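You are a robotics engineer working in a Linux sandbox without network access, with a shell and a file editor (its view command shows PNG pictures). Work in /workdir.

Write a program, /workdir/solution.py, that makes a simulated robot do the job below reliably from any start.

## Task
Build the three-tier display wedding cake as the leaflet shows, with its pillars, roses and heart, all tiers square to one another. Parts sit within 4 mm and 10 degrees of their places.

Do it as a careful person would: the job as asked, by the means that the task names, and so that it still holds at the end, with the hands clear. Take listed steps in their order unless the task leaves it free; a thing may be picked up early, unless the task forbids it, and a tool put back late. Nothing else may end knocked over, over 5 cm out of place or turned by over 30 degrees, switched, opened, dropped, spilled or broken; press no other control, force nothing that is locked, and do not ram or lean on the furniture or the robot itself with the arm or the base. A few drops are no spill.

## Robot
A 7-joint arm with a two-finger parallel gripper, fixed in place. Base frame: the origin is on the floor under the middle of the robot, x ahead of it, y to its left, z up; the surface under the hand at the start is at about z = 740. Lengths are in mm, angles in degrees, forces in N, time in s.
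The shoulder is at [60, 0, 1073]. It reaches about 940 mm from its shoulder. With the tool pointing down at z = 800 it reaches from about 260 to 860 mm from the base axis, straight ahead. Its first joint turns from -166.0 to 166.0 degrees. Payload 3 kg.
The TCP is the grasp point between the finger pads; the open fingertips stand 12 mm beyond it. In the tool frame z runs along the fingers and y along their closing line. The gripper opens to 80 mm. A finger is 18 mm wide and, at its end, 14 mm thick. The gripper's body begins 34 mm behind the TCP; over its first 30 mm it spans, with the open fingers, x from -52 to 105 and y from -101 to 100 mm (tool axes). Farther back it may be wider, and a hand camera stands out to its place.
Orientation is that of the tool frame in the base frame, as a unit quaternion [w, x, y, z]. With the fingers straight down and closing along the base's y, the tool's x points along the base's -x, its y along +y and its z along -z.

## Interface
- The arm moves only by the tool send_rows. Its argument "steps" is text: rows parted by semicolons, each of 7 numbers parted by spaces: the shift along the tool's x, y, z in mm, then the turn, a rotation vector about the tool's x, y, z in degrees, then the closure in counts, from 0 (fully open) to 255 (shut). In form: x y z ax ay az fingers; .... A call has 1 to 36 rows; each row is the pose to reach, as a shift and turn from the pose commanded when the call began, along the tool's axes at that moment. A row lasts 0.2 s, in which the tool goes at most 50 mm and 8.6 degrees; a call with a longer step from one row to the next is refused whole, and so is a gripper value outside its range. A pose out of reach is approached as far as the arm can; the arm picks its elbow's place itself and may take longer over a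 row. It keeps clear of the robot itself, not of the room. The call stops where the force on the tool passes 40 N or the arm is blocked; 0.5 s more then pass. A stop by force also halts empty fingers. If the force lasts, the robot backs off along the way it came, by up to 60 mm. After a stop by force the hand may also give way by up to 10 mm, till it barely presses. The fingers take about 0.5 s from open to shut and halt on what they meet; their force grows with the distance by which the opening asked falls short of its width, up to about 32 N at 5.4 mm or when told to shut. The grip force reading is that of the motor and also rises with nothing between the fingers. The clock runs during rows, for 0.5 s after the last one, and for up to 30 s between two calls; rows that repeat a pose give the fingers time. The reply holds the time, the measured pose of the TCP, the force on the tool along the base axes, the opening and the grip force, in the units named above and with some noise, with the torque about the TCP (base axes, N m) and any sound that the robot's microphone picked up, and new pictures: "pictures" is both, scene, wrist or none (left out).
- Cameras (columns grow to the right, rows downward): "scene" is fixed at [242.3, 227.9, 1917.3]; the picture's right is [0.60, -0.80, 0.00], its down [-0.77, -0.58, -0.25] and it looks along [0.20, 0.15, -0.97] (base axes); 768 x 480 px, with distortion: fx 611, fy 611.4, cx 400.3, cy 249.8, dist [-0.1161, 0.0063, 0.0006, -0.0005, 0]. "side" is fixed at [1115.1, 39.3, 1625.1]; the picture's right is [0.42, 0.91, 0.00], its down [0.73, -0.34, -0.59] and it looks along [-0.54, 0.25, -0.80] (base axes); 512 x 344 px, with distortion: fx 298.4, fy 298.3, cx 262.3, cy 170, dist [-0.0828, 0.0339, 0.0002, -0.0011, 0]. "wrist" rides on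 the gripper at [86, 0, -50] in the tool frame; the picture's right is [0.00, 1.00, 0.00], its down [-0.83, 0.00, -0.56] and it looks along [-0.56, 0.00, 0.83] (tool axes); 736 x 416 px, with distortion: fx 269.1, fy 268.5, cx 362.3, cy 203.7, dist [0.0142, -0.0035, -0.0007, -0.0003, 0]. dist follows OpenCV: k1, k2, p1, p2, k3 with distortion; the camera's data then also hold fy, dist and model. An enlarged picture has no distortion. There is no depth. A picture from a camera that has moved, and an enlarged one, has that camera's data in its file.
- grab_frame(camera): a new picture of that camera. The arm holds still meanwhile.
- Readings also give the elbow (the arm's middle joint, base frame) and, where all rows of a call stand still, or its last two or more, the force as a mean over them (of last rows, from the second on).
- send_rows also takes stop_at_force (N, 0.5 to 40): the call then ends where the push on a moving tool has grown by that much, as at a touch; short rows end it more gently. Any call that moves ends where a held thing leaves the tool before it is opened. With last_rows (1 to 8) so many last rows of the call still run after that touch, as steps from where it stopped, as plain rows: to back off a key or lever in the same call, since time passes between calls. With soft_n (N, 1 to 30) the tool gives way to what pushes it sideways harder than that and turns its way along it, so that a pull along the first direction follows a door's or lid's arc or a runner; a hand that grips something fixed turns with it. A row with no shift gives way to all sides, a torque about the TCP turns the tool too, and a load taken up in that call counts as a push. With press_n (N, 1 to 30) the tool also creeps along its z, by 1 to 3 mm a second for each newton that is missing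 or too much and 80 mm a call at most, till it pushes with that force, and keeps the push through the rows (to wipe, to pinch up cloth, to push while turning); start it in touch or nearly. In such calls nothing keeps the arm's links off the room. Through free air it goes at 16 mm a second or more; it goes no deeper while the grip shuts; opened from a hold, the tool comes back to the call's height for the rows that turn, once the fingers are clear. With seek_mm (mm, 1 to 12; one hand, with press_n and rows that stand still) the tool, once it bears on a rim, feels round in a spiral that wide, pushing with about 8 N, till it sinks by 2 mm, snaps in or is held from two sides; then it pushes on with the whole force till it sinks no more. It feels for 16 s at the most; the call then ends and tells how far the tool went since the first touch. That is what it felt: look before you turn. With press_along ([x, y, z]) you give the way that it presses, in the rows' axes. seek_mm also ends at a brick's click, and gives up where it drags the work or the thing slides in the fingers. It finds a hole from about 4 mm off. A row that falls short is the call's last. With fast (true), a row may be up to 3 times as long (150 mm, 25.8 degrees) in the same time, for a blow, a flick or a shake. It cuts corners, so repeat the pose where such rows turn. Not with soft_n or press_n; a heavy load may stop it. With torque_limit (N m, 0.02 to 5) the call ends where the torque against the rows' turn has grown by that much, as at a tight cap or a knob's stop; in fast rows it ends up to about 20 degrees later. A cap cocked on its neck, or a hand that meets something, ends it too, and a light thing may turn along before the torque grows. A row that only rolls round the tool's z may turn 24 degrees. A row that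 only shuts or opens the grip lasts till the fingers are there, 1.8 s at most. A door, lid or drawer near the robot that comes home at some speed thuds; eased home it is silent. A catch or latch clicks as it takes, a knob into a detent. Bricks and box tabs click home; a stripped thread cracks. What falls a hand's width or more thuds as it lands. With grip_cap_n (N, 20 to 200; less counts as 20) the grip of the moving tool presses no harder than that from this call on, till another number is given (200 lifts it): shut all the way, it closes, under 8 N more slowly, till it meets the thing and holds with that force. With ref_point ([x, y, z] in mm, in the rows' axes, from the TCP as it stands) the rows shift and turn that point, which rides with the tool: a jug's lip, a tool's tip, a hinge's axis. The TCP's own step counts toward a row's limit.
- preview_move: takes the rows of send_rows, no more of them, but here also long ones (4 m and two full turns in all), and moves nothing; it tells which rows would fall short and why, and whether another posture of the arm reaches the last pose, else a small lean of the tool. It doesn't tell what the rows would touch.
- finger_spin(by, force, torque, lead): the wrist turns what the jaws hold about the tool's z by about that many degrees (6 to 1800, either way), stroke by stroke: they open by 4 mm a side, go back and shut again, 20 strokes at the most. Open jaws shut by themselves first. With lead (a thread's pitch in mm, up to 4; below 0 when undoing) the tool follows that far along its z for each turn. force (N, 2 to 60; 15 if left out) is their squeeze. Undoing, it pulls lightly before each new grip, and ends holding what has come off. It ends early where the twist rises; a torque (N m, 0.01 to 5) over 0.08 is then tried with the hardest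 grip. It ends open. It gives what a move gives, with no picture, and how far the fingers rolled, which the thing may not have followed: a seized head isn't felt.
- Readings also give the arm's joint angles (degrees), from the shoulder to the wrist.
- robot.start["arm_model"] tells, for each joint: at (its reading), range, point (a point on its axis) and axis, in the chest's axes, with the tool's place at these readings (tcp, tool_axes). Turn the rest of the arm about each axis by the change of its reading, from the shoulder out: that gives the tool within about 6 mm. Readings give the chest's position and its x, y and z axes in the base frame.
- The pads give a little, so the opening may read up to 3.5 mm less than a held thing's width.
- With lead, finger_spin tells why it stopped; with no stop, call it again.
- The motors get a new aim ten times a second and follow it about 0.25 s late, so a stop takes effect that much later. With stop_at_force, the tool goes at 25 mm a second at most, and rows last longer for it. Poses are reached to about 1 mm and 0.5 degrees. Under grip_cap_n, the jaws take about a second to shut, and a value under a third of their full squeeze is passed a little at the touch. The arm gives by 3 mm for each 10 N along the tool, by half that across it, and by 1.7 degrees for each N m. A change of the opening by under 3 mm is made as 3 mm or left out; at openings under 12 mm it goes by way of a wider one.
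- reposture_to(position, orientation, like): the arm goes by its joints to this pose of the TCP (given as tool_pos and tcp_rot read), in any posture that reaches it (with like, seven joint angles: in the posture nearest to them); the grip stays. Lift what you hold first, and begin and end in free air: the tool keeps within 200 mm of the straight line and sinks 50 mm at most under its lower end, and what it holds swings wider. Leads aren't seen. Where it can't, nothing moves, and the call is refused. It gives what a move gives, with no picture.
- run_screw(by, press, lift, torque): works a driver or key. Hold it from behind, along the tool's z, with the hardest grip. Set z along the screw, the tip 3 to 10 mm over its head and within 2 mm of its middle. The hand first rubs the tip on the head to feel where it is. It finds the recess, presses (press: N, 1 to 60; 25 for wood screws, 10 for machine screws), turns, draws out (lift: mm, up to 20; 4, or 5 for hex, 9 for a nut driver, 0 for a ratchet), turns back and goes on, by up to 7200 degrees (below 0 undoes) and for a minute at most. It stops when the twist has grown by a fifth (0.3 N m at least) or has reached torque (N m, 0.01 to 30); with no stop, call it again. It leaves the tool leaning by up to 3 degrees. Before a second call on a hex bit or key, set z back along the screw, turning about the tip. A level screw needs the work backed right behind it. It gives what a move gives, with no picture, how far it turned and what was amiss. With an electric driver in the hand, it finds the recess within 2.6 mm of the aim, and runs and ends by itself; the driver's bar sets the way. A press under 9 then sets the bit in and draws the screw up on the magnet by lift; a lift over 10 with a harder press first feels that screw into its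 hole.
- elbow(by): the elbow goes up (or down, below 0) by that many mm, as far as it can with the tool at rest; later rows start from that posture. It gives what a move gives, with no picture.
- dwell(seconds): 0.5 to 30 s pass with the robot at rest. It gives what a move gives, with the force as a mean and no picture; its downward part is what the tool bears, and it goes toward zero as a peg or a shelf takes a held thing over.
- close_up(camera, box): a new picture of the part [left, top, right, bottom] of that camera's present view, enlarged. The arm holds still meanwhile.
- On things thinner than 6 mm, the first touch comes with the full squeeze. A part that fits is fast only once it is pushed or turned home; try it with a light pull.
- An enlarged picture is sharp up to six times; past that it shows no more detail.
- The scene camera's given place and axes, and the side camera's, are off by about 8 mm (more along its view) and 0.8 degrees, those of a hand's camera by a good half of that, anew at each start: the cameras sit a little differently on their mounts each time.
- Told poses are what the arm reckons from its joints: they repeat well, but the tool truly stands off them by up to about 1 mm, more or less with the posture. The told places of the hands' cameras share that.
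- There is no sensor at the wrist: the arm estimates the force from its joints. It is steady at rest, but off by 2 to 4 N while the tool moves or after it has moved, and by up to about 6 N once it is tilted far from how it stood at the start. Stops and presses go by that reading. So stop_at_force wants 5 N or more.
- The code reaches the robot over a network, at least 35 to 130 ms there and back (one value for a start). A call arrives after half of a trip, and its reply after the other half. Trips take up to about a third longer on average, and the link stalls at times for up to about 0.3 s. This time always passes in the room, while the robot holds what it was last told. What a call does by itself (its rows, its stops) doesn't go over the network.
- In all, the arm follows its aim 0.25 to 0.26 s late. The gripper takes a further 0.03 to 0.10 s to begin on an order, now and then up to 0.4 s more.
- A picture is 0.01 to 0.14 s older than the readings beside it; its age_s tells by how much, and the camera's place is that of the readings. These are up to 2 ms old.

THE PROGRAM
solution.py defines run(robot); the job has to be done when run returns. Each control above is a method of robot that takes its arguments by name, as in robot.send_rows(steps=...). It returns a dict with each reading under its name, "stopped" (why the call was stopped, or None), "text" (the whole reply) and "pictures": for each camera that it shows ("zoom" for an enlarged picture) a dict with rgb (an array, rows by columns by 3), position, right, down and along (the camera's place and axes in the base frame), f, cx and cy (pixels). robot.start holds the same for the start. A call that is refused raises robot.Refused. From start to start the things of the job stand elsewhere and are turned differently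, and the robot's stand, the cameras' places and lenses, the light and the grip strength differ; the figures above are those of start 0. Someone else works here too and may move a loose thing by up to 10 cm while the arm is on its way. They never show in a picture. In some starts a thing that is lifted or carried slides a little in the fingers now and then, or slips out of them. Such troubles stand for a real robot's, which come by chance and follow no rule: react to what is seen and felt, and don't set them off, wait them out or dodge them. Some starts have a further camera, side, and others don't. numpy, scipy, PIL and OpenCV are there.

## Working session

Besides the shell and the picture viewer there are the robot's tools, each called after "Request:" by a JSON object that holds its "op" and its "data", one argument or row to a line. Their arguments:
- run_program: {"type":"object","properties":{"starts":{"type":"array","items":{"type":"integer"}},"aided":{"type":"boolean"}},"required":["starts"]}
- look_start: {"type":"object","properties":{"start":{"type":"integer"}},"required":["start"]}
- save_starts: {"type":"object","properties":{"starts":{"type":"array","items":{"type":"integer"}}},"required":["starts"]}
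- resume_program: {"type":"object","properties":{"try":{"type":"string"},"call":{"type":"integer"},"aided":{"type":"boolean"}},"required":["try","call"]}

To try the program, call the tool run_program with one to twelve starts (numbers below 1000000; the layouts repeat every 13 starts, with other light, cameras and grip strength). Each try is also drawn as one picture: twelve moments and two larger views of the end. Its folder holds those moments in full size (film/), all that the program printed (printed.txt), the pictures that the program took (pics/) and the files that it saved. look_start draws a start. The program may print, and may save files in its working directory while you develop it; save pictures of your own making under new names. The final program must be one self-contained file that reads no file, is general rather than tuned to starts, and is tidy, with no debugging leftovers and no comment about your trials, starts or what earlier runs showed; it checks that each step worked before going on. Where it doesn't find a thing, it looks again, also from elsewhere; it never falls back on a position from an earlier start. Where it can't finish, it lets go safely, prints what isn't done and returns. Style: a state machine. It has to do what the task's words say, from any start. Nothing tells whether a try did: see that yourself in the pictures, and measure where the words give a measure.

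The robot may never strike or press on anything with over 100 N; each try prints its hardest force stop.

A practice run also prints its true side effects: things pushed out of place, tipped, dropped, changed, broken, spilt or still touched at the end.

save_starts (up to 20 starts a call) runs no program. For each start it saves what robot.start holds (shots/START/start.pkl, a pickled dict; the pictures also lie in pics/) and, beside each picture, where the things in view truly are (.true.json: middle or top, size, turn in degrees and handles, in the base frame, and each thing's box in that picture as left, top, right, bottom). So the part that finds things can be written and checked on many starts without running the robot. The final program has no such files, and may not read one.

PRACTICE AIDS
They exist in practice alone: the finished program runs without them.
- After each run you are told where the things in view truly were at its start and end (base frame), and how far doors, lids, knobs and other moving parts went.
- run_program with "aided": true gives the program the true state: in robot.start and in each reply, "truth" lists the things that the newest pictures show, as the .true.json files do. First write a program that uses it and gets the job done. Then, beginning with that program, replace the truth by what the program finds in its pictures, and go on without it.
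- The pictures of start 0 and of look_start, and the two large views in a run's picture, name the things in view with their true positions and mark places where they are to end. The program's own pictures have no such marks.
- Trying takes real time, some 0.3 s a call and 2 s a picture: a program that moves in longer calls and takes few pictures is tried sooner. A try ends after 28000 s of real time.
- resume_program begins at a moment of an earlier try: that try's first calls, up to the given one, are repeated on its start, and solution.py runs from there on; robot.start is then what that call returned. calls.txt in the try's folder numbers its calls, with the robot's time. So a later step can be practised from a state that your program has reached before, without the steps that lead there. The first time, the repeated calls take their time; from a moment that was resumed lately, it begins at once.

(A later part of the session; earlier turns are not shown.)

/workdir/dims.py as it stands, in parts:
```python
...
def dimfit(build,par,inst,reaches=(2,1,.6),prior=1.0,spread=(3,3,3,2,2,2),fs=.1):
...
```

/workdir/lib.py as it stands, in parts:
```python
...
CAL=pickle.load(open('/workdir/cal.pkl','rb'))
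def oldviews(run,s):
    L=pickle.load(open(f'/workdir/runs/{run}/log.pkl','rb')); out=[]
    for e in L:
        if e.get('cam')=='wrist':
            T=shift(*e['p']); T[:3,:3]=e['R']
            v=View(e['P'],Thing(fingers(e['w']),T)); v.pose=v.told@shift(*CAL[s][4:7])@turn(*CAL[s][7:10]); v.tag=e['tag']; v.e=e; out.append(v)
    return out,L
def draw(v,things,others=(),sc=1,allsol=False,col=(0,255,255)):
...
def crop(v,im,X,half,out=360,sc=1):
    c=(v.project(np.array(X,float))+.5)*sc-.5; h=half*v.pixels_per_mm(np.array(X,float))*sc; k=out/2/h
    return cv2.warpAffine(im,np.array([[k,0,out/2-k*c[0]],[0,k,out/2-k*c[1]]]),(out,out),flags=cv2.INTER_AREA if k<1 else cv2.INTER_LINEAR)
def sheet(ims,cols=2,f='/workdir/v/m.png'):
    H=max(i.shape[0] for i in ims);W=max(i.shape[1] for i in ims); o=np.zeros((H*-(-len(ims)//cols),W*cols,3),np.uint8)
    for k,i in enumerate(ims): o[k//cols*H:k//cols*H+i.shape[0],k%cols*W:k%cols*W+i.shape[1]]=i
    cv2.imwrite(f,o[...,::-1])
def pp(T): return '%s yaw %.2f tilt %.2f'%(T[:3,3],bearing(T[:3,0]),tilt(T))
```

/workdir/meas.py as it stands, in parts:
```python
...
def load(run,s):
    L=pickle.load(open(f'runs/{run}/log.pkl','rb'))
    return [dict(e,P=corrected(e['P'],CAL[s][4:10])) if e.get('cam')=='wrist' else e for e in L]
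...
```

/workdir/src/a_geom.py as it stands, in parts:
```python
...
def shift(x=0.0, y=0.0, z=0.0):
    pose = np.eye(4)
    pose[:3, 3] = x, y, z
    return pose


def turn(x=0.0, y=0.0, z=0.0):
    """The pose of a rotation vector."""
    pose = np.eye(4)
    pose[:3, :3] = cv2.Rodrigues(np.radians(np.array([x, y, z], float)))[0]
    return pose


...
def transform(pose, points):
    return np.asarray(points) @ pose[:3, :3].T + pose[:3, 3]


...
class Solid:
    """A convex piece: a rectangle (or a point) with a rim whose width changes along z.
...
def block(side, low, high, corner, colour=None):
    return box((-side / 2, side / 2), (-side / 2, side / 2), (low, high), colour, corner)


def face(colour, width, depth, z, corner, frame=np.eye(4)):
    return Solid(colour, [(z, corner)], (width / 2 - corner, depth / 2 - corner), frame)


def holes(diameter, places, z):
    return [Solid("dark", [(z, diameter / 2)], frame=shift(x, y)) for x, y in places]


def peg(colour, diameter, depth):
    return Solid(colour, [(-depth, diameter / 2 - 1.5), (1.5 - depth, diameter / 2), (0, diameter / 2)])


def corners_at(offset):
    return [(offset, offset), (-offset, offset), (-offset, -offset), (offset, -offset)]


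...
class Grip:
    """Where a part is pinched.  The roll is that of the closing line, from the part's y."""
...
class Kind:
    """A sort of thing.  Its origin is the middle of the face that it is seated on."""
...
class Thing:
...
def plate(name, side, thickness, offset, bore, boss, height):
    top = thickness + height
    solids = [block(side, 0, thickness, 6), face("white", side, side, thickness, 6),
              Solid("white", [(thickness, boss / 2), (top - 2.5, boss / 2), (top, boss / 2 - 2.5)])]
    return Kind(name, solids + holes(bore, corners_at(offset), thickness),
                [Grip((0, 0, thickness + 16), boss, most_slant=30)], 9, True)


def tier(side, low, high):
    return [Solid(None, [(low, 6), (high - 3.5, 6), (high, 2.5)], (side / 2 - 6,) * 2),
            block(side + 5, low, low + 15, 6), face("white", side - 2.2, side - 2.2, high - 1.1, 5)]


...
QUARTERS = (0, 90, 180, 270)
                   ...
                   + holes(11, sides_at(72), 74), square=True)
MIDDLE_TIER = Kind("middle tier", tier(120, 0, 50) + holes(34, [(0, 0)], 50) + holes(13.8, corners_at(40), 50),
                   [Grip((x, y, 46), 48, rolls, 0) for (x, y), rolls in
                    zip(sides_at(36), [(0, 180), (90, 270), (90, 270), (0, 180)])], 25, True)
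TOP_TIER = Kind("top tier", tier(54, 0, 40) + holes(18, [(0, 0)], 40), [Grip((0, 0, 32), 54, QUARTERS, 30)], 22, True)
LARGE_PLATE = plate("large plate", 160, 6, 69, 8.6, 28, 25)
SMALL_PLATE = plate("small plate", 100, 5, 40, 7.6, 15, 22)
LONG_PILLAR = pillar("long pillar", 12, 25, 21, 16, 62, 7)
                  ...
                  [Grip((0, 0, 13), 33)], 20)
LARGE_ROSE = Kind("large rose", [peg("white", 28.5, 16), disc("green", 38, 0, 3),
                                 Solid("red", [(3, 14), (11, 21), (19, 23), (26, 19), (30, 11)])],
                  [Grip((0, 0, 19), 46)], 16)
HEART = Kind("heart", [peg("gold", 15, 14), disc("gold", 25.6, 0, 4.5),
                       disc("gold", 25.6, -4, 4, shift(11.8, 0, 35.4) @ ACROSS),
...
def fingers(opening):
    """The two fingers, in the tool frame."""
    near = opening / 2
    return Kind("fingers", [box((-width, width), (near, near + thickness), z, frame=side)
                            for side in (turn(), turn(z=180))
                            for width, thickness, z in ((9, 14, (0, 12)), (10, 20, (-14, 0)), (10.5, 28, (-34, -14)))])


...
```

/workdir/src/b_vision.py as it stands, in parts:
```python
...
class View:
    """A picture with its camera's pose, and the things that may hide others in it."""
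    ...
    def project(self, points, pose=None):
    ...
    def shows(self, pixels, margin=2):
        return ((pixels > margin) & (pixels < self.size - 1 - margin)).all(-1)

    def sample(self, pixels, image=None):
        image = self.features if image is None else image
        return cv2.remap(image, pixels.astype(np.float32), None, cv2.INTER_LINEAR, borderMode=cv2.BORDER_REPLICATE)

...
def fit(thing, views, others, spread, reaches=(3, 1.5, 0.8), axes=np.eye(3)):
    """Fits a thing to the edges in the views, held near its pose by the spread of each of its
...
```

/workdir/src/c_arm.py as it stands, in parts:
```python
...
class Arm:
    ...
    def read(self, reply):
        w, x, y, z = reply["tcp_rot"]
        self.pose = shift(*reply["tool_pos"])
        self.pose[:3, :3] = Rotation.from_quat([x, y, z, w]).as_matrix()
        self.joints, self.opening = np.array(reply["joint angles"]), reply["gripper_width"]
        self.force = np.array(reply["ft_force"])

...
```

Request:
{"op": "run_program", "data": {
  "starts": [13,14,15,17,19,20,24,25]
}}

```text
start 13: the program crashed; ended at 73 s after 42 calls; force stops 0; side effects: none; picture: runs/009_start13/film.png
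truly, at the start (base frame, mm): bottom tier middle [491.0, 400.0, 777.0], turned -45.0 degrees; small sugar rose middle [51.0, 635.0, 761.0], turned 63.0 degrees; long pillar middle [251.0, 714.0, 795.0], turned -43.0 degrees; short pillar middle [207.0, 668.0, 790.0], turned -43.0 degrees; small sugar rose middle [345.0, 456.0, 756.0], turned -134.0 degrees; long pillar middle [297.0, 670.0, 795.0], turned -43.0 degrees; short pillar middle [253.0, 624.0, 790.0], turned -43.0 degrees; small sugar rose middle [212.0, 487.0, 773.0], turned -43.0 degrees; long pillar middle [344.0, 626.0, 795.0], turned -43.0 degrees; short pillar middle [300.0, 580.0, 790.0], turned -43.0 degrees; small sugar rose middle [348.0, 347.0, 754.0], turned 46.0 degrees; long pillar middle [390.0, 582.0, 795.0], turned -43.0 degrees; short pillar middle [346.0, 536.0, 790.0], turned -43.0 degrees; large separator plate middle [829.0, 172.0, 763.0], turned -35.0 degrees; middle tier middle [595.0, 135.0, 773.0], turned -35.0 degrees; large sugar rose middle [200.0, 586.0, 779.0], turned -43.0 degrees
truly, at the end (base frame, mm): bottom tier middle [491.0, 400.0, 777.0], turned -45.0 degrees; small sugar rose middle [51.0, 635.0, 761.0], turned 63.0 degrees; long pillar middle [251.0, 714.0, 795.0], turned -43.0 degrees; short pillar middle [207.0, 668.0, 790.0], turned -43.0 degrees; small sugar rose middle [345.0, 456.0, 756.0], turned -134.0 degrees; long pillar middle [297.0, 670.0, 795.0], turned -43.0 degrees; short pillar middle [253.0, 624.0, 790.0], turned -43.0 degrees; small sugar rose middle [212.0, 487.0, 773.0], turned -43.0 degrees; long pillar middle [344.0, 626.0, 795.0], turned -43.0 degrees; short pillar middle [300.0, 580.0, 790.0], turned -43.0 degrees; small sugar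 rose middle [348.0, 347.0, 754.0], turned 46.0 degrees; long pillar middle [390.0, 582.0, 795.0], turned -43.0 degrees; short pillar middle [346.0, 536.0, 790.0], turned -43.0 degrees; large separator plate middle [829.0, 172.0, 763.0], turned -35.0 degrees; middle tier middle [595.0, 135.0, 773.0], turned -35.0 degrees; large sugar rose middle [200.0, 586.0, 779.0], turned -43.0 degrees
table [570.04 478.08 739.56] yaw -45.3 tilt 0.0
[ 36.2  14.4 -28.5  98.8   6.6  83.6  -3.6]
cake [492.58 401.38 739.55] yaw -45.3 tilt 0.0 0.668744683265686
cal [491.29 399.06 740.2 ] yaw -44.9 tilt 0.0 [-2.49 -1.93  3.16 -0.07  0.23 -0.52] 0.14337627827941116 80 [-0.93  0.58 -0.38] [ 86.17   0.07 -50.29]
rack [257.6  573.3  740.18] yaw -42.3 tilt 0.0 0.43
mat [722.25 153.83 740.18] yaw -36.3 tilt 0.0 0.61
large plate [828.4  170.99 748.19] yaw -36.3 tilt 0.0 0.7
small plate [691.7   53.22 748.16] yaw -39.3 tilt 0.0 0.59
middle tier [594.86 133.24 748.16] yaw -36.3 tilt 0.0 0.7
top tier [735.39 311.1  748.19] yaw -75.3 tilt 0.0 0.71
leaflet [516.94  31.45 740.15] yaw -44.3 tilt 0.0 0.7321617603302002
Traceback (most recent call last):
  File "solution.py", line 873, in run
    b.face(t.middle,170+k.radius*.5,yaw,sl,[t],Z); Z.append(b.picture(t.middle+(transform(t.pose,k.corners)-t.middle)*1.3))
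    ~~~~~~^^^^^^^^^^^^^^^^^^^^^^^^^^^^^^^^^^^^^^^
  File "solution.py", line 774, in face
    self.travel(best[1])
    ~~~~~~~~~~~^^^^^^^^^
  File "solution.py", line 746, in travel
    self.arm.travel(goal, self.things, skin)
    ~~~~~~~~~~~~~~~^^^^^^^^^^^^^^^^^^^^^^^^^
  File "solution.py", line 680, in travel
    raise Trouble("no free way for the arm")
<run_path>.Trouble: no free way for the arm

start 14: the program ran to its end; ended at 114 s after 62 calls; force stops 0; side effects: none; picture: runs/009_start14/film.png
truly, at the start (base frame, mm): bottom tier middle [491.0, 314.0, 777.0], turned -46.0 degrees; small sugar rose middle [100.0, 498.0, 773.0], turned 69.0 degrees; long pillar middle [269.0, 652.0, 795.0], turned -45.0 degrees; short pillar middle [223.0, 607.0, 790.0], turned -45.0 degrees; small sugar rose middle [73.0, 636.0, 757.0], turned 66.0 degrees; long pillar middle [314.0, 607.0, 795.0], turned -45.0 degrees; short pillar middle [269.0, 561.0, 790.0], turned -45.0 degrees; small sugar rose middle [123.0, 396.0, 761.0], turned -42.0 degrees; long pillar middle [359.0, 561.0, 795.0], turned -45.0 degrees; short pillar middle [314.0, 516.0, 790.0], turned -45.0 degrees; small sugar rose middle [272.0, 333.0, 773.0], turned -100.0 degrees; long pillar middle [404.0, 516.0, 795.0], turned -45.0 degrees; short pillar middle [359.0, 471.0, 790.0], turned -45.0 degrees; large separator plate middle [804.0, 83.0, 763.0], turned -42.0 degrees; middle tier middle [590.0, 97.0, 773.0], turned -36.0 degrees; large sugar rose middle [214.0, 525.0, 779.0], turned -45.0 degrees
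truly, at the end (base frame, mm): bottom tier middle [491.0, 314.0, 777.0], turned -46.0 degrees; small sugar rose middle [100.0, 498.0, 773.0], turned 69.0 degrees; long pillar middle [269.0, 652.0, 795.0], turned -45.0 degrees; short pillar middle [223.0, 607.0, 790.0], turned -45.0 degrees; small sugar rose middle [73.0, 636.0, 757.0], turned 66.0 degrees; long pillar middle [314.0, 607.0, 795.0], turned -45.0 degrees; short pillar middle [269.0, 561.0, 790.0], turned -45.0 degrees; small sugar rose middle [123.0, 396.0, 761.0], turned -42.0 degrees; long pillar middle [359.0, 561.0, 795.0], turned -45.0 degrees; short pillar middle [314.0, 516.0, 790.0], turned -45.0 degrees; small sugar rose middle [272.0, 333.0, 773.0], turned -100.0 degrees; long pillar middle [404.0, 516.0, 795.0], turned -45.0 degrees; short pillar middle [359.0, 471.0, 790.0], turned -45.0 degrees; large separator plate middle [804.0, 83.0, 763.0], turned -42.0 degrees; middle tier middle [590.0, 97.0, 773.0], turned -36.0 degrees; large sugar rose middle [214.0, 525.0, 779.0], turned -45.0 degrees
table [603.   447.5  741.29] yaw -44.9 tilt 0.0
[ 26.3  19.4 -22.1  90.7   6.5  86.4  -3.7]
cake [492.21 310.83 741.25] yaw -44.9 tilt 0.0 0.6804509162902832
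cal [492.07 314.33 741.  ] yaw -46.3 tilt 0.0 [ 4.48  2.38  1.6   0.2  -0.31  0.03] 0.14443063515194052 80 [-0.03 -1.36 -1.36] [ 86.27  -0.08 -51.09]
rack [267.   517.63 740.96] yaw -44.9 tilt 0.0 0.36
mat [697.33  78.2  740.96] yaw -41.9 tilt 0.0 0.59
large plate [803.39  81.91 748.98] yaw -41.9 tilt 0.0 0.7
small plate [706.4  -57.91 748.95] yaw -47.9 tilt 0.0 0.69
middle tier [591.22  95.68 748.95] yaw -35.9 tilt 0.0 0.75
top tier [719.97 270.92 749.  ] yaw -35.9 tilt 0.0 0.71
leaflet [889.04 235.86 741.02] yaw -55.9 tilt 0.0 0.7199141383171082
114.4 12.129467896

start 15: the program ran to its end; ended at 108 s after 62 calls; force stops 0; side effects: none; picture: runs/009_start15/film.png
truly, at the start (base frame, mm): bottom tier middle [559.0, 413.0, 777.0], turned -36.0 degrees; small sugar rose middle [101.0, 662.0, 757.0], turned 47.0 degrees; long pillar middle [339.0, 723.0, 795.0], turned -45.0 degrees; short pillar middle [294.0, 677.0, 790.0], turned -45.0 degrees; small sugar rose middle [249.0, 542.0, 773.0], turned -45.0 degrees; long pillar middle [385.0, 677.0, 795.0], turned -45.0 degrees; short pillar middle [339.0, 632.0, 790.0], turned -45.0 degrees; small sugar rose middle [294.0, 496.0, 773.0], turned -45.0 degrees; long pillar middle [430.0, 632.0, 795.0], turned -45.0 degrees; short pillar middle [385.0, 587.0, 790.0], turned -45.0 degrees; small sugar rose middle [339.0, 451.0, 773.0], turned -45.0 degrees; long pillar middle [475.0, 587.0, 795.0], turned -45.0 degrees; short pillar middle [430.0, 542.0, 790.0], turned -45.0 degrees; large separator plate middle [868.0, 180.0, 763.0], turned -109.0 degrees; middle tier middle [624.0, 150.0, 773.0], turned -42.0 degrees; large sugar rose middle [285.0, 596.0, 779.0], turned -45.0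 degrees
truly, at the end (base frame, mm): bottom tier middle [559.0, 413.0, 777.0], turned -36.0 degrees; small sugar rose middle [101.0, 662.0, 757.0], turned 47.0 degrees; long pillar middle [339.0, 723.0, 795.0], turned -45.0 degrees; short pillar middle [294.0, 677.0, 790.0], turned -45.0 degrees; small sugar rose middle [249.0, 542.0, 773.0], turned -45.0 degrees; long pillar middle [385.0, 677.0, 795.0], turned -45.0 degrees; short pillar middle [339.0, 632.0, 790.0], turned -45.0 degrees; small sugar rose middle [294.0, 496.0, 773.0], turned -45.0 degrees; long pillar middle [430.0, 632.0, 795.0], turned -45.0 degrees; short pillar middle [385.0, 587.0, 790.0], turned -45.0 degrees; small sugar rose middle [339.0, 451.0, 773.0], turned -45.0 degrees; long pillar middle [475.0, 587.0, 795.0], turned -45.0 degrees; short pillar middle [430.0, 542.0, 790.0], turned -45.0 degrees; large separator plate middle [868.0, 180.0, 763.0], turned -109.0 degrees; middle tier middle [624.0, 150.0, 773.0], turned -42.0 degrees; large sugar rose middle [285.0, 596.0, 779.0], turned -45.0 degrees
table [645.27 533.06 740.79] yaw -44.4 tilt 0.0
[46.5 24.3 30.6 85.9 -9.6 88.  11.7]
cake [560.96 412.65 740.76] yaw -38.4 tilt 0.0 0.5132256746292114
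cal [558.7  413.08 740.87] yaw -36.3 tilt 0.0 [ 0.73 -1.13 -8.11  0.05 -0.13 -0.14] 0.0985789887084755 80 [ 0.63  1.33 -0.62] [ 86.24  -0.08 -50.33]
rack [333.48 593.39 740.8 ] yaw -44.4 tilt 0.0 0.44
mat [751.88 148.79 740.87] yaw -44.4 tilt 0.0 0.52
large plate [868.24 178.31 748.89] yaw -20.4 tilt 0.0 0.71
small plate [764.17 -10.19 748.86] yaw -71.4 tilt 0.0 0.68
middle tier [622.81 149.19 748.84] yaw -41.4 tilt 0.0 0.73
top tier [804.29 373.86 748.89] yaw -47.4 tilt 0.0 0.65
leaflet [918.82 343.61 740.92] yaw -45.4 tilt 0.0 0.5998473167419434
107.7 11.637499829

start 17: the program ran to its end; ended at 113 s after 61 calls; force stops 0; side effects: none; picture: runs/009_start17/film.png
truly, at the start (base frame, mm): bottom tier middle [563.0, 482.0, 777.0], turned -45.0 degrees; small sugar rose middle [143.0, 589.0, 761.0], turned -89.0 degrees; long pillar middle [339.0, 793.0, 795.0], turned -45.0 degrees; short pillar middle [294.0, 748.0, 790.0], turned -45.0 degrees; small sugar rose middle [249.0, 612.0, 773.0], turned -45.0 degrees; long pillar middle [385.0, 748.0, 795.0], turned -45.0 degrees; short pillar middle [339.0, 703.0, 790.0], turned -45.0 degrees; small sugar rose middle [294.0, 567.0, 773.0], turned -45.0 degrees; long pillar middle [430.0, 703.0, 795.0], turned -45.0 degrees; short pillar middle [385.0, 658.0, 790.0], turned -45.0 degrees; small sugar rose middle [382.0, 435.0, 761.0], turned 150.0 degrees; long pillar middle [475.0, 658.0, 795.0], turned -45.0 degrees; short pillar middle [430.0, 612.0, 790.0], turned -45.0 degrees; large separator plate middle [896.0, 197.0, 763.0], turned -60.0 degrees; middle tier middle [631.0, 215.0, 773.0], turned -2.0 degrees; large sugar rose middle [285.0, 667.0, 779.0], turned -45.0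 degrees
truly, at the end (base frame, mm): bottom tier middle [563.0, 482.0, 777.0], turned -45.0 degrees; small sugar rose middle [143.0, 589.0, 761.0], turned -89.0 degrees; long pillar middle [339.0, 793.0, 795.0], turned -45.0 degrees; short pillar middle [294.0, 748.0, 790.0], turned -45.0 degrees; small sugar rose middle [249.0, 612.0, 773.0], turned -45.0 degrees; long pillar middle [385.0, 748.0, 795.0], turned -45.0 degrees; short pillar middle [339.0, 703.0, 790.0], turned -45.0 degrees; small sugar rose middle [294.0, 567.0, 773.0], turned -45.0 degrees; long pillar middle [430.0, 703.0, 795.0], turned -45.0 degrees; short pillar middle [385.0, 658.0, 790.0], turned -45.0 degrees; small sugar rose middle [382.0, 435.0, 761.0], turned 150.0 degrees; long pillar middle [475.0, 658.0, 795.0], turned -45.0 degrees; short pillar middle [430.0, 612.0, 790.0], turned -45.0 degrees; large separator plate middle [896.0, 197.0, 763.0], turned -60.0 degrees; middle tier middle [631.0, 215.0, 773.0], turned -2.0 degrees; large sugar rose middle [285.0, 667.0, 779.0], turned -45.0 degrees
table [662.29 562.2  740.01] yaw -45.3 tilt 0.0
[ 29.8  37.7 -22.5  63.3  12.4  96.6  -4.6]
cake [565.71 479.24 740.02] yaw -45.3 tilt 0.0 0.553274929523468
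cal [563.49 481.58 739.91] yaw -45.1 tilt 0.0 [ 0.95  1.87  6.78 -0.05  0.01  0.33] 0.13336301935684985 80 [ 1.35 -0.58 -0.04] [ 86.11  -0.11 -49.85]
rack [342.76 653.92 739.88] yaw -45.3 tilt 0.0 0.4
mat [763.18 225.83 739.96] yaw -45.3 tilt 0.0 0.44
large plate [895.61 195.13 747.97] yaw -60.3 tilt 0.0 0.73
small plate [728.81  65.13 747.98] yaw -42.3 tilt 0.0 0.69
middle tier [630.54 214.11 747.96] yaw -90.3 tilt 0.0 0.74
top tier [723.34 393.97 747.93] yaw -33.3 tilt 0.0 0.74
leaflet [933.07 408.14 739.94] yaw -56.3 tilt 0.0 0.7223567962646484
112.5 12.02898712

start 19: the program ran to its end; ended at 110 s after 61 calls; force stops 0; side effects: none; picture: runs/009_start19/film.png
truly, at the start (base frame, mm): bottom tier middle [359.0, 471.0, 777.0], turned -48.0 degrees; small sugar rose middle [-8.0, 658.0, 773.0], turned -45.0 degrees; long pillar middle [127.0, 793.0, 795.0], turned -45.0 degrees; short pillar middle [82.0, 748.0, 790.0], turned -45.0 degrees; small sugar rose middle [37.0, 612.0, 773.0], turned -45.0 degrees; long pillar middle [173.0, 748.0, 795.0], turned -45.0 degrees; short pillar middle [127.0, 703.0, 790.0], turned -45.0 degrees; small sugar rose middle [204.0, 522.0, 756.0], turned -137.0 degrees; long pillar middle [218.0, 703.0, 795.0], turned -45.0 degrees; short pillar middle [173.0, 658.0, 790.0], turned -45.0 degrees; small sugar rose middle [270.0, 592.0, 753.0], turned -151.0 degrees; long pillar middle [263.0, 658.0, 795.0], turned -45.0 degrees; short pillar middle [218.0, 612.0, 790.0], turned -45.0 degrees; large separator plate middle [673.0, 221.0, 763.0], turned -150.0 degrees; middle tier middle [431.0, 210.0, 773.0], turned -51.0 degrees; large sugar rose middle [73.0, 667.0, 779.0], turned -45.0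 degrees
truly, at the end (base frame, mm): bottom tier middle [359.0, 471.0, 777.0], turned -48.0 degrees; small sugar rose middle [-8.0, 658.0, 773.0], turned -45.0 degrees; long pillar middle [127.0, 793.0, 795.0], turned -45.0 degrees; short pillar middle [82.0, 748.0, 790.0], turned -45.0 degrees; small sugar rose middle [37.0, 612.0, 773.0], turned -45.0 degrees; long pillar middle [173.0, 748.0, 795.0], turned -45.0 degrees; short pillar middle [127.0, 703.0, 790.0], turned -45.0 degrees; small sugar rose middle [204.0, 522.0, 756.0], turned -137.0 degrees; long pillar middle [218.0, 703.0, 795.0], turned -45.0 degrees; short pillar middle [173.0, 658.0, 790.0], turned -45.0 degrees; small sugar rose middle [270.0, 592.0, 753.0], turned -151.0 degrees; long pillar middle [263.0, 658.0, 795.0], turned -45.0 degrees; short pillar middle [218.0, 612.0, 790.0], turned -45.0 degrees; large separator plate middle [673.0, 221.0, 763.0], turned -150.0 degrees; middle tier middle [431.0, 210.0, 773.0], turned -51.0 degrees; large sugar rose middle [73.0, 667.0, 779.0], turned -45.0 degrees
table [472.75 579.51 742.93] yaw -45.7 tilt 0.0
[69.3 26.5 21.1 80.  -6.8 90.   9.4]
cake [358.25 463.45 742.9 ] yaw -45.7 tilt 0.0 0.5832799077033997
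cal [359.75 471.03 740.47] yaw -47.7 tilt 0.0 [ 2.63  2.87 -4.27 -0.44 -0.07  0.64] 0.09165841092322466 80 [ 0.12  1.54 -0.12] [ 86.31   0.01 -49.8 ]
rack [160.4  627.37 740.51] yaw -45.7 tilt 0.0 0.42
mat [558.35 191.33 740.34] yaw -51.7 tilt 0.0 0.57
large plate [673.6  220.03 748.34] yaw -60.7 tilt 0.0 0.75
small plate [528.44  53.79 748.29] yaw -48.7 tilt 0.0 0.71
middle tier [433.03 208.7  748.35] yaw -51.7 tilt 0.0 0.75
top tier [572.49 341.42 748.39] yaw -87.7 tilt 0.0 0.75
leaflet [725.23 401.17 740.4 ] yaw -42.7 tilt 0.0 0.7178465127944946
109.6 11.425965309

start 20: the program ran to its end; ended at 106 s after 60 calls; force stops 0; side effects: none; picture: runs/009_start20/film.png
truly, at the start (base frame, mm): bottom tier middle [456.0, 435.0, 777.0], turned -45.0 degrees; small sugar rose middle [105.0, 634.0, 773.0], turned -46.0 degrees; long pillar middle [242.0, 768.0, 795.0], turned -46.0 degrees; short pillar middle [196.0, 723.0, 790.0], turned -46.0 degrees; small sugar rose middle [150.0, 588.0, 773.0], turned -46.0 degrees; long pillar middle [287.0, 722.0, 795.0], turned -46.0 degrees; short pillar middle [241.0, 677.0, 790.0], turned -46.0 degrees; small sugar rose middle [81.0, 785.0, 757.0], turned 51.0 degrees; long pillar middle [332.0, 676.0, 795.0], turned -46.0 degrees; short pillar middle [286.0, 632.0, 790.0], turned -46.0 degrees; small sugar rose middle [274.0, 456.0, 756.0], turned -134.0 degrees; long pillar middle [376.0, 631.0, 795.0], turned -46.0 degrees; short pillar middle [331.0, 586.0, 790.0], turned -46.0 degrees; large separator plate middle [803.0, 202.0, 763.0], turned -44.0 degrees; middle tier middle [540.0, 217.0, 773.0], turned -72.0 degrees; large sugar rose middle [186.0, 642.0, 779.0], turned -46.0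 degrees
truly, at the end (base frame, mm): bottom tier middle [456.0, 435.0, 777.0], turned -45.0 degrees; small sugar rose middle [105.0, 634.0, 773.0], turned -46.0 degrees; long pillar middle [242.0, 768.0, 795.0], turned -46.0 degrees; short pillar middle [196.0, 723.0, 790.0], turned -46.0 degrees; small sugar rose middle [150.0, 588.0, 773.0], turned -46.0 degrees; long pillar middle [287.0, 722.0, 795.0], turned -46.0 degrees; short pillar middle [241.0, 677.0, 790.0], turned -46.0 degrees; small sugar rose middle [81.0, 785.0, 757.0], turned 51.0 degrees; long pillar middle [332.0, 676.0, 795.0], turned -46.0 degrees; short pillar middle [286.0, 632.0, 790.0], turned -46.0 degrees; small sugar rose middle [274.0, 456.0, 756.0], turned -134.0 degrees; long pillar middle [376.0, 631.0, 795.0], turned -46.0 degrees; short pillar middle [331.0, 586.0, 790.0], turned -46.0 degrees; large separator plate middle [803.0, 202.0, 763.0], turned -44.0 degrees; middle tier middle [540.0, 217.0, 773.0], turned -72.0 degrees; large sugar rose middle [186.0, 642.0, 779.0], turned -46.0 degrees
table [563.74 547.04 742.37] yaw -45.2 tilt 0.0
[ 48.6  24.7  36.3  86.6 -11.3  88.2  12.8]
cake [454.54 429.96 742.4 ] yaw -45.2 tilt 0.0 0.7058489322662354
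cal [456.2  434.16 740.45] yaw -45.1 tilt 0.0 [ 3.1   2.78  0.18 -0.15  0.04 -0.2 ] 0.1485927069767236 80 [ 0.02  1.58 -0.5 ] [ 86.18   0.04 -50.32]
rack [240.47 631.01 740.48] yaw -45.2 tilt 0.0 0.45
mat [654.69 189.7  740.47] yaw -45.2 tilt 0.0 0.47
large plate [801.45 201.68 748.46] yaw -45.2 tilt 0.0 0.72
small plate [610.14  57.24 748.49] yaw -54.2 tilt 0.0 0.7
middle tier [539.87 216.54 748.48] yaw -72.2 tilt 0.0 0.75
top tier [644.51 341.76 748.46] yaw -3.2 tilt 0.0 0.74
leaflet [814.95 356.85 740.44] yaw -46.2 tilt 0.0 0.7175487875938416
106.3 12.003151657

start 24: the program ran to its end; ended at 111 s after 64 calls; force stops 0; side effects: none; picture: runs/009_start24/film.png
truly, at the start (base frame, mm): bottom tier middle [483.0, 416.0, 777.0], turned -46.0 degrees; small sugar rose middle [112.0, 629.0, 772.0], turned -44.0 degrees; long pillar middle [282.0, 729.0, 795.0], turned -49.0 degrees; short pillar middle [234.0, 687.0, 790.0], turned -49.0 degrees; small sugar rose middle [180.0, 555.0, 773.0], turned -49.0 degrees; long pillar middle [325.0, 681.0, 795.0], turned -49.0 degrees; short pillar middle [277.0, 639.0, 790.0], turned -49.0 degrees; small sugar rose middle [131.0, 447.0, 762.0], turned -159.0 degrees; long pillar middle [367.0, 633.0, 795.0], turned -49.0 degrees; short pillar middle [319.0, 591.0, 790.0], turned -49.0 degrees; small sugar rose middle [146.0, 777.0, 756.0], turned 41.0 degrees; long pillar middle [409.0, 585.0, 795.0], turned -49.0 degrees; short pillar middle [361.0, 543.0, 790.0], turned -49.0 degrees; large separator plate middle [813.0, 149.0, 763.0], turned -46.0 degrees; middle tier middle [572.0, 122.0, 773.0], turned 14.0 degrees; large sugar rose middle [220.0, 607.0, 779.0], turned -49.0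 degrees
truly, at the end (base frame, mm): bottom tier middle [483.0, 416.0, 777.0], turned -46.0 degrees; small sugar rose middle [112.0, 629.0, 772.0], turned -44.0 degrees; long pillar middle [282.0, 729.0, 795.0], turned -49.0 degrees; short pillar middle [234.0, 687.0, 790.0], turned -49.0 degrees; small sugar rose middle [180.0, 555.0, 773.0], turned -49.0 degrees; long pillar middle [325.0, 681.0, 795.0], turned -49.0 degrees; short pillar middle [277.0, 639.0, 790.0], turned -49.0 degrees; small sugar rose middle [131.0, 447.0, 762.0], turned -159.0 degrees; long pillar middle [367.0, 633.0, 795.0], turned -49.0 degrees; short pillar middle [319.0, 591.0, 790.0], turned -49.0 degrees; small sugar rose middle [146.0, 777.0, 756.0], turned 41.0 degrees; long pillar middle [409.0, 585.0, 795.0], turned -49.0 degrees; short pillar middle [361.0, 543.0, 790.0], turned -49.0 degrees; large separator plate middle [813.0, 149.0, 763.0], turned -46.0 degrees; middle tier middle [572.0, 122.0, 773.0], turned 14.0 degrees; large sugar rose middle [220.0, 607.0, 779.0], turned -49.0 degrees
table [602.23 516.49 739.74] yaw -45.1 tilt 0.0
[ 34.3  21.6 -25.6  88.7   8.7  87.   -4.3]
cake [484.72 416.25 739.77] yaw -45.1 tilt 0.0 0.660757303237915
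cal [482.96 415.77 740.22] yaw -46.2 tilt 0.0 [-3.46 -1.92  2.19 -0.01  0.26 -0.43] 0.07752377482188258 80 [ 1.23 -0.44 -0.43] [ 86.27   0.1  -50.24]
rack [303.54 561.09 740.26] yaw -48.1 tilt 0.0 0.41
mat [706.03 150.43 740.25] yaw -45.1 tilt 0.0 0.55
large plate [812.1  150.28 748.23] yaw -45.1 tilt 0.0 0.71
small plate [693.45  -6.89 748.27] yaw -33.1 tilt 0.0 0.65
middle tier [571.65 122.33 748.27] yaw -75.1 tilt 0.0 0.72
top tier [736.36 346.61 748.22] yaw -39.1 tilt 0.0 0.7
leaflet [898.91 292.65 740.21] yaw -46.1 tilt 0.0 0.7041087746620178
110.5 11.93144606

start 25: the program crashed; ended at 71 s after 39 calls; force stops 0; side effects: none; picture: runs/009_start25/film.png
truly, at the start (base frame, mm): bottom tier middle [519.0, 408.0, 777.0], turned 45.0 degrees; small sugar rose middle [262.0, 410.0, 773.0], turned 54.0 degrees; long pillar middle [281.0, 726.0, 795.0], turned -47.0 degrees; short pillar middle [234.0, 683.0, 790.0], turned -47.0 degrees; small sugar rose middle [183.0, 549.0, 773.0], turned -47.0 degrees; long pillar middle [324.0, 679.0, 795.0], turned -47.0 degrees; short pillar middle [277.0, 636.0, 790.0], turned -47.0 degrees; small sugar rose middle [52.0, 689.0, 757.0], turned 43.0 degrees; long pillar middle [367.0, 632.0, 795.0], turned -47.0 degrees; short pillar middle [320.0, 589.0, 790.0], turned -47.0 degrees; small sugar rose middle [359.0, 448.0, 761.0], turned 48.0 degrees; long pillar middle [411.0, 585.0, 795.0], turned -47.0 degrees; short pillar middle [364.0, 542.0, 790.0], turned -47.0 degrees; large separator plate middle [805.0, 151.0, 763.0], turned -45.0 degrees; middle tier middle [568.0, 154.0, 773.0], turned -45.0 degrees; large sugar rose middle [221.0, 602.0, 779.0], turned -47.0 degrees
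truly, at the end (base frame, mm): bottom tier middle [519.0, 408.0, 777.0], turned 45.0 degrees; small sugar rose middle [262.0, 410.0, 773.0], turned 54.0 degrees; long pillar middle [281.0, 726.0, 795.0], turned -47.0 degrees; short pillar middle [234.0, 683.0, 790.0], turned -47.0 degrees; small sugar rose middle [183.0, 549.0, 773.0], turned -47.0 degrees; long pillar middle [324.0, 679.0, 795.0], turned -47.0 degrees; short pillar middle [277.0, 636.0, 790.0], turned -47.0 degrees; small sugar rose middle [52.0, 689.0, 757.0], turned 43.0 degrees; long pillar middle [367.0, 632.0, 795.0], turned -47.0 degrees; short pillar middle [320.0, 589.0, 790.0], turned -47.0 degrees; small sugar rose middle [359.0, 448.0, 761.0], turned 48.0 degrees; long pillar middle [411.0, 585.0, 795.0], turned -47.0 degrees; short pillar middle [364.0, 542.0, 790.0], turned -47.0 degrees; large separator plate middle [805.0, 151.0, 763.0], turned -45.0 degrees; middle tier middle [568.0, 154.0, 773.0], turned -45.0 degrees; large sugar rose middle [221.0, 602.0, 779.0], turned -47.0 degrees
table [583.12 525.33 739.37] yaw -45.0 tilt 0.0
[16.5 17.1 -2.5 93.   0.8 85.2  0.7]
cake [514.57 410.06 739.39] yaw -45.0 tilt 0.0 0.6692295670509338
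cal [518.87 408.58 740.72] yaw -45.0 tilt 0.0 [-1.91  2.82 -1.83 -0.13 -0.16 -0.46] 0.09102505240085018 80 [ 0.69  0.56 -0.14] [ 86.12   0.01 -50.15]
rack [268.44 595.94 740.74] yaw -48.0 tilt 0.0 0.39
mat [698.14 152.37 740.75] yaw -45.0 tilt 0.0 0.59
large plate [804.21 152.4  748.74] yaw -45.0 tilt 0.0 0.71
small plate [699.95  12.71 748.77] yaw -6.0 tilt 0.0 0.68
middle tier [569.1  154.1  748.77] yaw -45.0 tilt 0.0 0.73
top tier [754.65 346.84 748.73] yaw -30.0 tilt 0.0 0.65
leaflet [492.76  55.78 740.78] yaw -46.0 tilt 0.0 0.6434028744697571
Traceback (most recent call last):
  File "solution.py", line 873, in run
    b.face(t.middle,170+k.radius*.5,yaw,sl,[t],Z); Z.append(b.picture(t.middle+(transform(t.pose,k.corners)-t.middle)*1.3))
    ~~~~~~^^^^^^^^^^^^^^^^^^^^^^^^^^^^^^^^^^^^^^^
  File "solution.py", line 774, in face
    self.travel(best[1])
    ~~~~~~~~~~~^^^^^^^^^
  File "solution.py", line 746, in travel
    self.arm.travel(goal, self.things, skin)
    ~~~~~~~~~~~~~~~^^^^^^^^^^^^^^^^^^^^^^^^^
  File "solution.py", line 680, in travel
    raise Trouble("no free way for the arm")
<run_path>.Trouble: no free way for the arm
```

```bash
cd /workdir; cat >> lib.py <<'E'
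import json,os
KINDS={k.name:k for k in list(globals().values()) if isinstance(k,Kind)}
def runviews(run,sel=None):
    d=glob.glob(f'/workdir/runs/{run}*')[0] if not os.path.isdir(f'/workdir/runs/{run}') else f'/workdir/runs/{run}'
    LOG=pickle.load(open(d+'/log.pkl','rb'))
    fs=[f for f in sorted(glob.glob(d+'/pics/*.json'),key=lambda f:int(os.path.basename(f).split('_')[0])) if not os.path.basename(f).startswith('000') and 'true' not in f and 'side' not in f and 'scene' not in f]
    js=[(f,json.load(open(f))) for f in fs]; out=[]; k=0
    for i,e in enumerate(LOG['views']):
        while k<len(js) and not (abs(np.array(js[k][1]['position'])-e['told'][:3,3]).max()<.06 and abs(js[k][1]['f']-e['f'])<.06): k+=1
        if k==len(js): break
        f,j=js[k]; k+=1
        if sel is not None and not (sel(e) if callable(sel) else i in sel): continue
        j['rgb']=cv2.imread(f[:-4]+'png')[...,::-1].copy()
        v=View(j,Thing(fingers(e['opening']),e['tool'])); v.tag=e['tag']; v.e=e; v.index=i
        v.things=[Thing(KINDS[n],T) for n,T in e['things']]
        if 'cal' in LOG: v.pose=shift(*-LOG['cal'][0])@v.told@LOG['cal'][2]
        out.append(v)
    return out,LOG
E
cat > t.py <<'E'
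from dims import *
S=(14,15,17,19,20,24)
D={s:runviews(f'009_start{s}') for s in S}
print({s:len(D[s][0]) for s in S})
def inst(name):
    out=[]
    for s in S:
        V=D[s][0]; Z=[v for v in V if v.tag==(name if name!='bottom tier' else 'cal')]; W=V[-1].things; t=[t for t in W if t.kind.name==name][0]
        T,q=fit(t,Z,[w for w in W if w is not t],(4,4,6,.3,.3,3),(5,3,1.5,.8)); print(name,s,pp(T),round(q,2))
        out.append((T,Z,[w for w in W if w is not t]))
    return out
def pl(side,th,off,bore,boss,h,c,ch):
    top=th+h
    return Kind('p',[block(side,0,th,c),face("white",side,side,th,c),Solid("white",[(th,boss/2),(top-ch,boss/2),(top,boss/2-ch)])]+holes(bore,corners_at(off),th))
I=inst('large plate'); dimfit(pl,dict(side=160,th=6,off=69,bore=8.6,boss=28,h=25,c=6,ch=2.5),I[:4],spread=(3,3,1,.3,.3,2))
I=inst('small plate'); dimfit(pl,dict(side=100,th=5,off=40,bore=7.6,boss=15,h=22,c=6,ch=2.5),I[:4],spread=(3,3,1,.3,.3,2))
def ti(side,h,c,d,hh,hole,off=0,bore=0):
    return Kind('t',[Solid(None, [(0, 6), (h - 3.5, 6), (h, 2.5)], (side / 2 - 6,) * 2),face("white",d,d,h-hh,c)]+holes(hole,[(0,0)],h)+(holes(bore,corners_at(off),h) if off else []))
I=inst('middle tier'); dimfit(lambda **k:ti(120,50,**k),dict(c=5,d=117.8,hh=1.1,hole=34,off=40,bore=13.8),I[:4],spread=(3,3,1,.3,.3,2))
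I=inst('top tier'); K,Ts=dimfit(lambda **k:ti(50,40,**k),dict(c=5,d=52,hh=1.1,hole=18),I,spread=(3,3,5,.3,.3,2))
ims=[crop(v,draw(v,[Thing(K,Ts[k])]),Ts[k][:3,3]+[0,0,25],50,400) for k in (0,1) for v in I[k][1]]
V=D[14][0]; ims2=[draw(v,[t for t in V[-1].things if t.kind.name not in ('walls','table')],allsol=True) for v in V if v.tag=='over2'][:3]
sheet([np.vstack([np.hstack(ims[:2]),np.hstack(ims[2:4])])[::2,::2],*ims2],2)
E
python3 t.py
```

```text
{14: 23, 15: 23, 17: 23, 19: 23, 20: 23, 24: 23}
large plate 14 [804.2   82.88 748.76] yaw -42.48 tilt 0.11 0.81
large plate 15 [868.61 179.51 748.27] yaw -19.17 tilt 0.06 0.75
large plate 17 [895.89 196.71 747.4 ] yaw -60.13 tilt 0.06 0.77
large plate 19 [674.1  221.16 748.16] yaw -60.68 tilt 0.10 0.79
large plate 20 [802.75 200.43 748.02] yaw -44.01 tilt 0.06 0.77
large plate 24 [813.5  149.35 747.87] yaw -45.39 tilt 0.11 0.7
{'side': 159.52, 'th': 6.13, 'off': 69.02, 'bore': 8.37, 'boss': 30.2, 'h': 20.9, 'c': 7.18, 'ch': -4.43} mad 0.133 2900
    [804.04  83.04 748.82] yaw -42.49 tilt 0.08
    [868.48 179.49 748.32] yaw -19.16 tilt 0.04
    [895.79 196.7  747.38] yaw -60.13 tilt 0.11
    [674.   221.13 748.09] yaw -60.67 tilt 0.23
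small plate 14 [706.65 -58.09 748.84] yaw -46.87 tilt 0.16 0.77
small plate 15 [763.73 -10.74 748.38] yaw -70.37 tilt 0.10 0.84
small plate 17 [729.71  66.17 747.64] yaw -43.06 tilt 0.10 0.79
small plate 19 [528.4   54.3  748.05] yaw -48.28 tilt 0.06 0.85
small plate 20 [611.76  56.27 747.9 ] yaw -53.56 tilt 0.18 0.84
small plate 24 [692.56  -8.75 747.89] yaw -33.77 tilt 0.13 0.78
{'side': 99.54, 'th': 5.21, 'off': 39.99, 'bore': 7.52, 'boss': 15.93, 'h': 22.49, 'c': 6.14, 'ch': 2.01} mad 0.105 3124
    [706.57 -58.   748.79] yaw -46.90 tilt 0.11
    [763.65 -10.69 748.36] yaw -70.39 tilt 0.11
    [729.63  66.23 747.66] yaw -43.06 tilt 0.05
    [528.26  54.35 748.12] yaw -48.29 tilt 0.15
middle tier 14 [590.51  96.55 748.91] yaw -36.53 tilt 0.09 0.82
middle tier 15 [624.24 149.35 748.65] yaw -42.49 tilt 0.08 0.89
middle tier 17 [630.49 214.7  747.89] yaw -91.82 tilt 0.01 0.86
middle tier 19 [432.06 209.61 748.29] yaw -51.48 tilt 0.08 0.89
middle tier 20 [539.4  216.07 748.42] yaw -71.74 tilt 0.09 0.83
middle tier 24 [571.99 122.19 748.46] yaw -75.64 tilt 0.08 0.74
{'c': 7.11, 'd': 118.84, 'hh': 1.52, 'hole': 34.2, 'off': 39.96, 'bore': 13.45} mad 0.104 4519
    [590.53  96.52 748.94] yaw -36.49 tilt 0.11
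    [624.29 149.33 748.64] yaw -42.49 tilt 0.11
    [630.58 214.72 747.9 ] yaw -91.78 tilt 0.04
    [432.12 209.63 748.28] yaw -51.50 tilt 0.12
top tier 14 [719.61 271.09 751.99] yaw -35.03 tilt 0.24 0.5
top tier 15 [807.76 378.57 743.61] yaw -45.58 tilt 0.93 0.57
top tier 17 [721.43 395.89 750.89] yaw -34.53 tilt 0.54 0.5
top tier 19 [572.49 340.34 750.95] yaw -86.83 tilt 0.41 0.41
top tier 20 [643.92 340.45 751.34] yaw -3.02 tilt 0.18 0.47
top tier 24 [735.82 346.12 750.93] yaw -38.37 tilt 0.53 0.43
{'c': 6.62, 'd': 54.71, 'hh': 1.64, 'hole': 19.87} mad 0.104 3004
    [720.33 271.52 751.28] yaw -34.88 tilt 0.39
    [808.55 379.16 742.77] yaw -45.81 tilt 0.35
    [721.93 396.25 750.13] yaw -34.34 tilt 0.07
    [572.34 340.6  750.39] yaw -87.16 tilt 0.73
    [644.51 340.79 750.54] yaw -2.92 tilt 0.33
    [735.94 346.01 750.39] yaw -38.00 tilt 0.28
```

View /workdir/v/m.png

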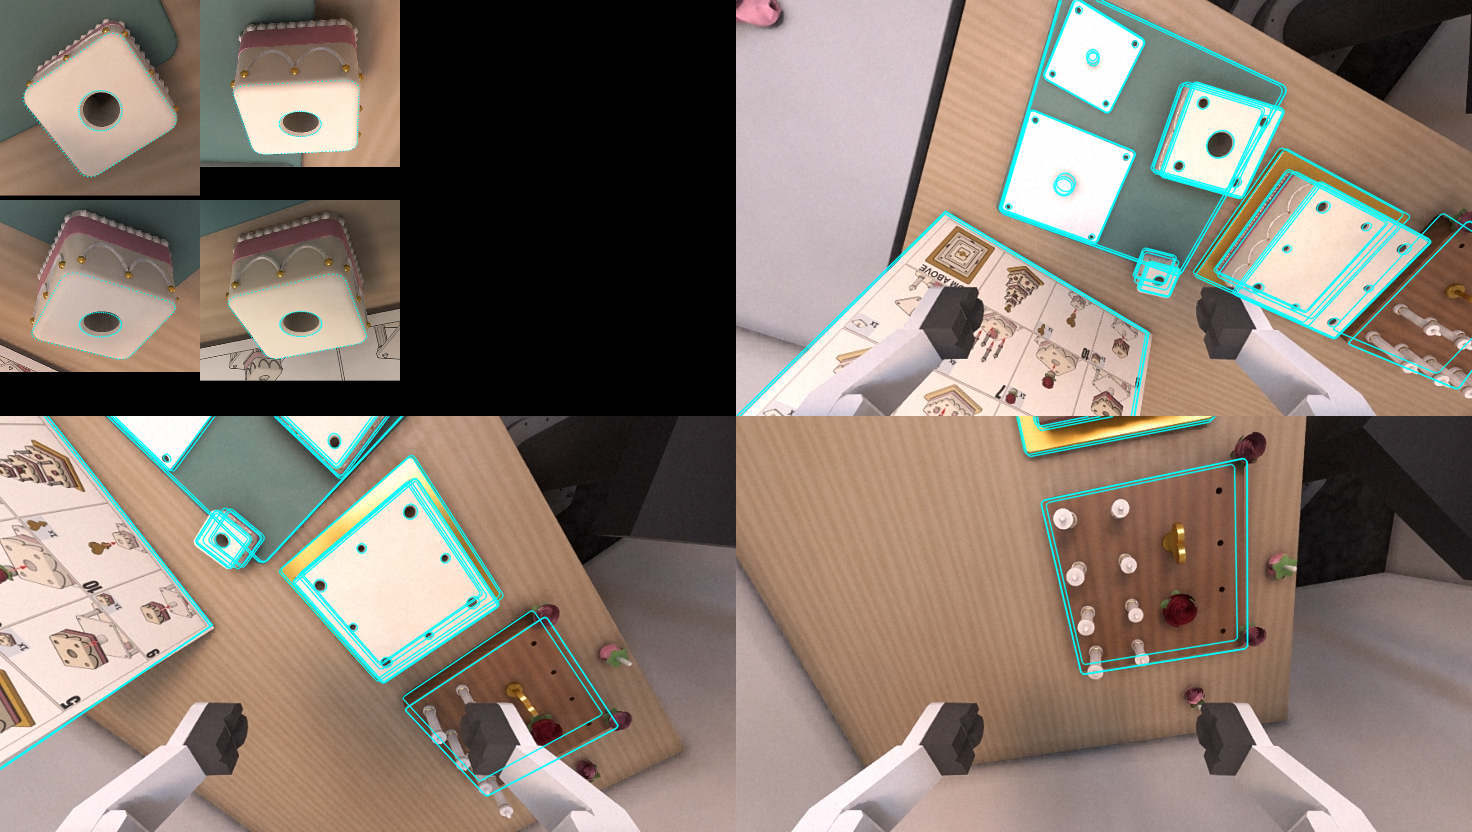

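```bash
cd /workdir; python3 - <<'E'
s=open('src/a_geom.py').read()
s=s.replace('''    return [Solid(None, [(low, 6), (high - 3.5, 6), (high, 2.5)], (side / 2 - 6,) * 2),
            block(side + 5, low, low + 15, 6), face("white", side - 2.2, side - 2.2, high - 1.1, 5)]''',
'''    return [Solid(None, [(low, 7), (high - 3.5, 7), (high, 3.5)], (side / 2 - 7,) * 2),
            block(side + 5, low, low + 15, 7), face("white", side - 1.2, side - 1.2, high - 1.5, 7)]''')
s=s.replace('holes(34, [(0, 0)], 50) + holes(13.8,','holes(34.2, [(0, 0)], 50) + holes(13.5,')
s=s.replace('tier(54, 0, 40) + holes(18, [(0, 0)], 40), [Grip((0, 0, 32), 54, QUARTERS, 30)]','tier(56, 0, 42) + holes(19.9, [(0, 0)], 42), [Grip((0, 0, 34), 56, QUARTERS, 30)]')
s=s.replace('160, 6, 69, 8.6, 28, 25','160, 6, 69, 8.4, 30, 25').replace('100, 5, 40, 7.6, 15, 22','100, 5, 40, 7.5, 16, 22.5')
s=s.replace('face("white", side, side, thickness, 6)','face("white", side - 0.4, side - 0.4, thickness, 6.5)')
s=s.replace('peg("white", 28.5, 16)','peg("white", 30, 16)').replace('peg("gold", 15, 14)','peg("gold", 16, 14)')
open('src/a_geom.py','w').write(s)
E
cat > t.py <<'E'
from lib import *
import matplotlib
E
python3 t.py 2>&1 | tail -1; cat > t.py <<'E'
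from lib import *
ims=[]
for s in (0,1,4,6,7,11,12):
    V,L=oldviews(f'004_start{s}',s)
    O=[v for v in V if v.tag=='over']
    c=transform(shift(*CAL[s][:2],740)@turn(z=-45),[(x,y,0) for x in range(-400,0,20) for y in range(170,250,20)]+[(x,-150,0) for x in range(-100,100,10)])
    ref=np.median(np.vstack([v.sample(v.project(c)[None])[0][v.shows(v.project(c))] for v in O]),0); print(s,ref)
    H=np.zeros((300,400,3)); N=np.zeros((300,400))
    for v in V:
        if v.tag in('rose','rackz','over'):
            a=v.features[...,1]-ref[1]; b=v.features[...,2]-ref[2]; x=np.clip((a+.8)*200,0,399).astype(int); y=np.clip((.7-b)*150,0,299).astype(int)
            np.add.at(H,(y,x),v.rgb); np.add.at(N,(y,x),1)
    im=(H/np.maximum(N,1)[...,None]); im=im/np.maximum(im.max(2,keepdims=True),1)*np.clip(np.log1p(N)/5,0,1)[...,None]*255; im=im.astype(np.uint8)
    for k in np.arange(-.8,1.2,.2): cv2.line(im,(int((k+.8)*200),0),(int((k+.8)*200),300),(70,70,70) if abs(k)>.01 else (0,200,255))
    for k in np.arange(-1.2,.7,.2): cv2.line(im,(0,int((.7-k)*150)),(400,int((.7-k)*150)),(70,70,70) if abs(k)>.01 else (0,200,255))
    ims.append(im)
sheet(ims,4)
E
python3 t.py
```

```text
ModuleNotFoundError: No module named 'matplotlib'
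0 [146.67   0.16  -0.16]
1 [166.01   0.17  -0.2 ]
4 [153.21   0.17  -0.22]
6 [127.71   0.19  -0.26]
7 [159.14   0.13  -0.18]
11 [154.     0.19  -0.18]
12 [146.77   0.16  -0.18]
```

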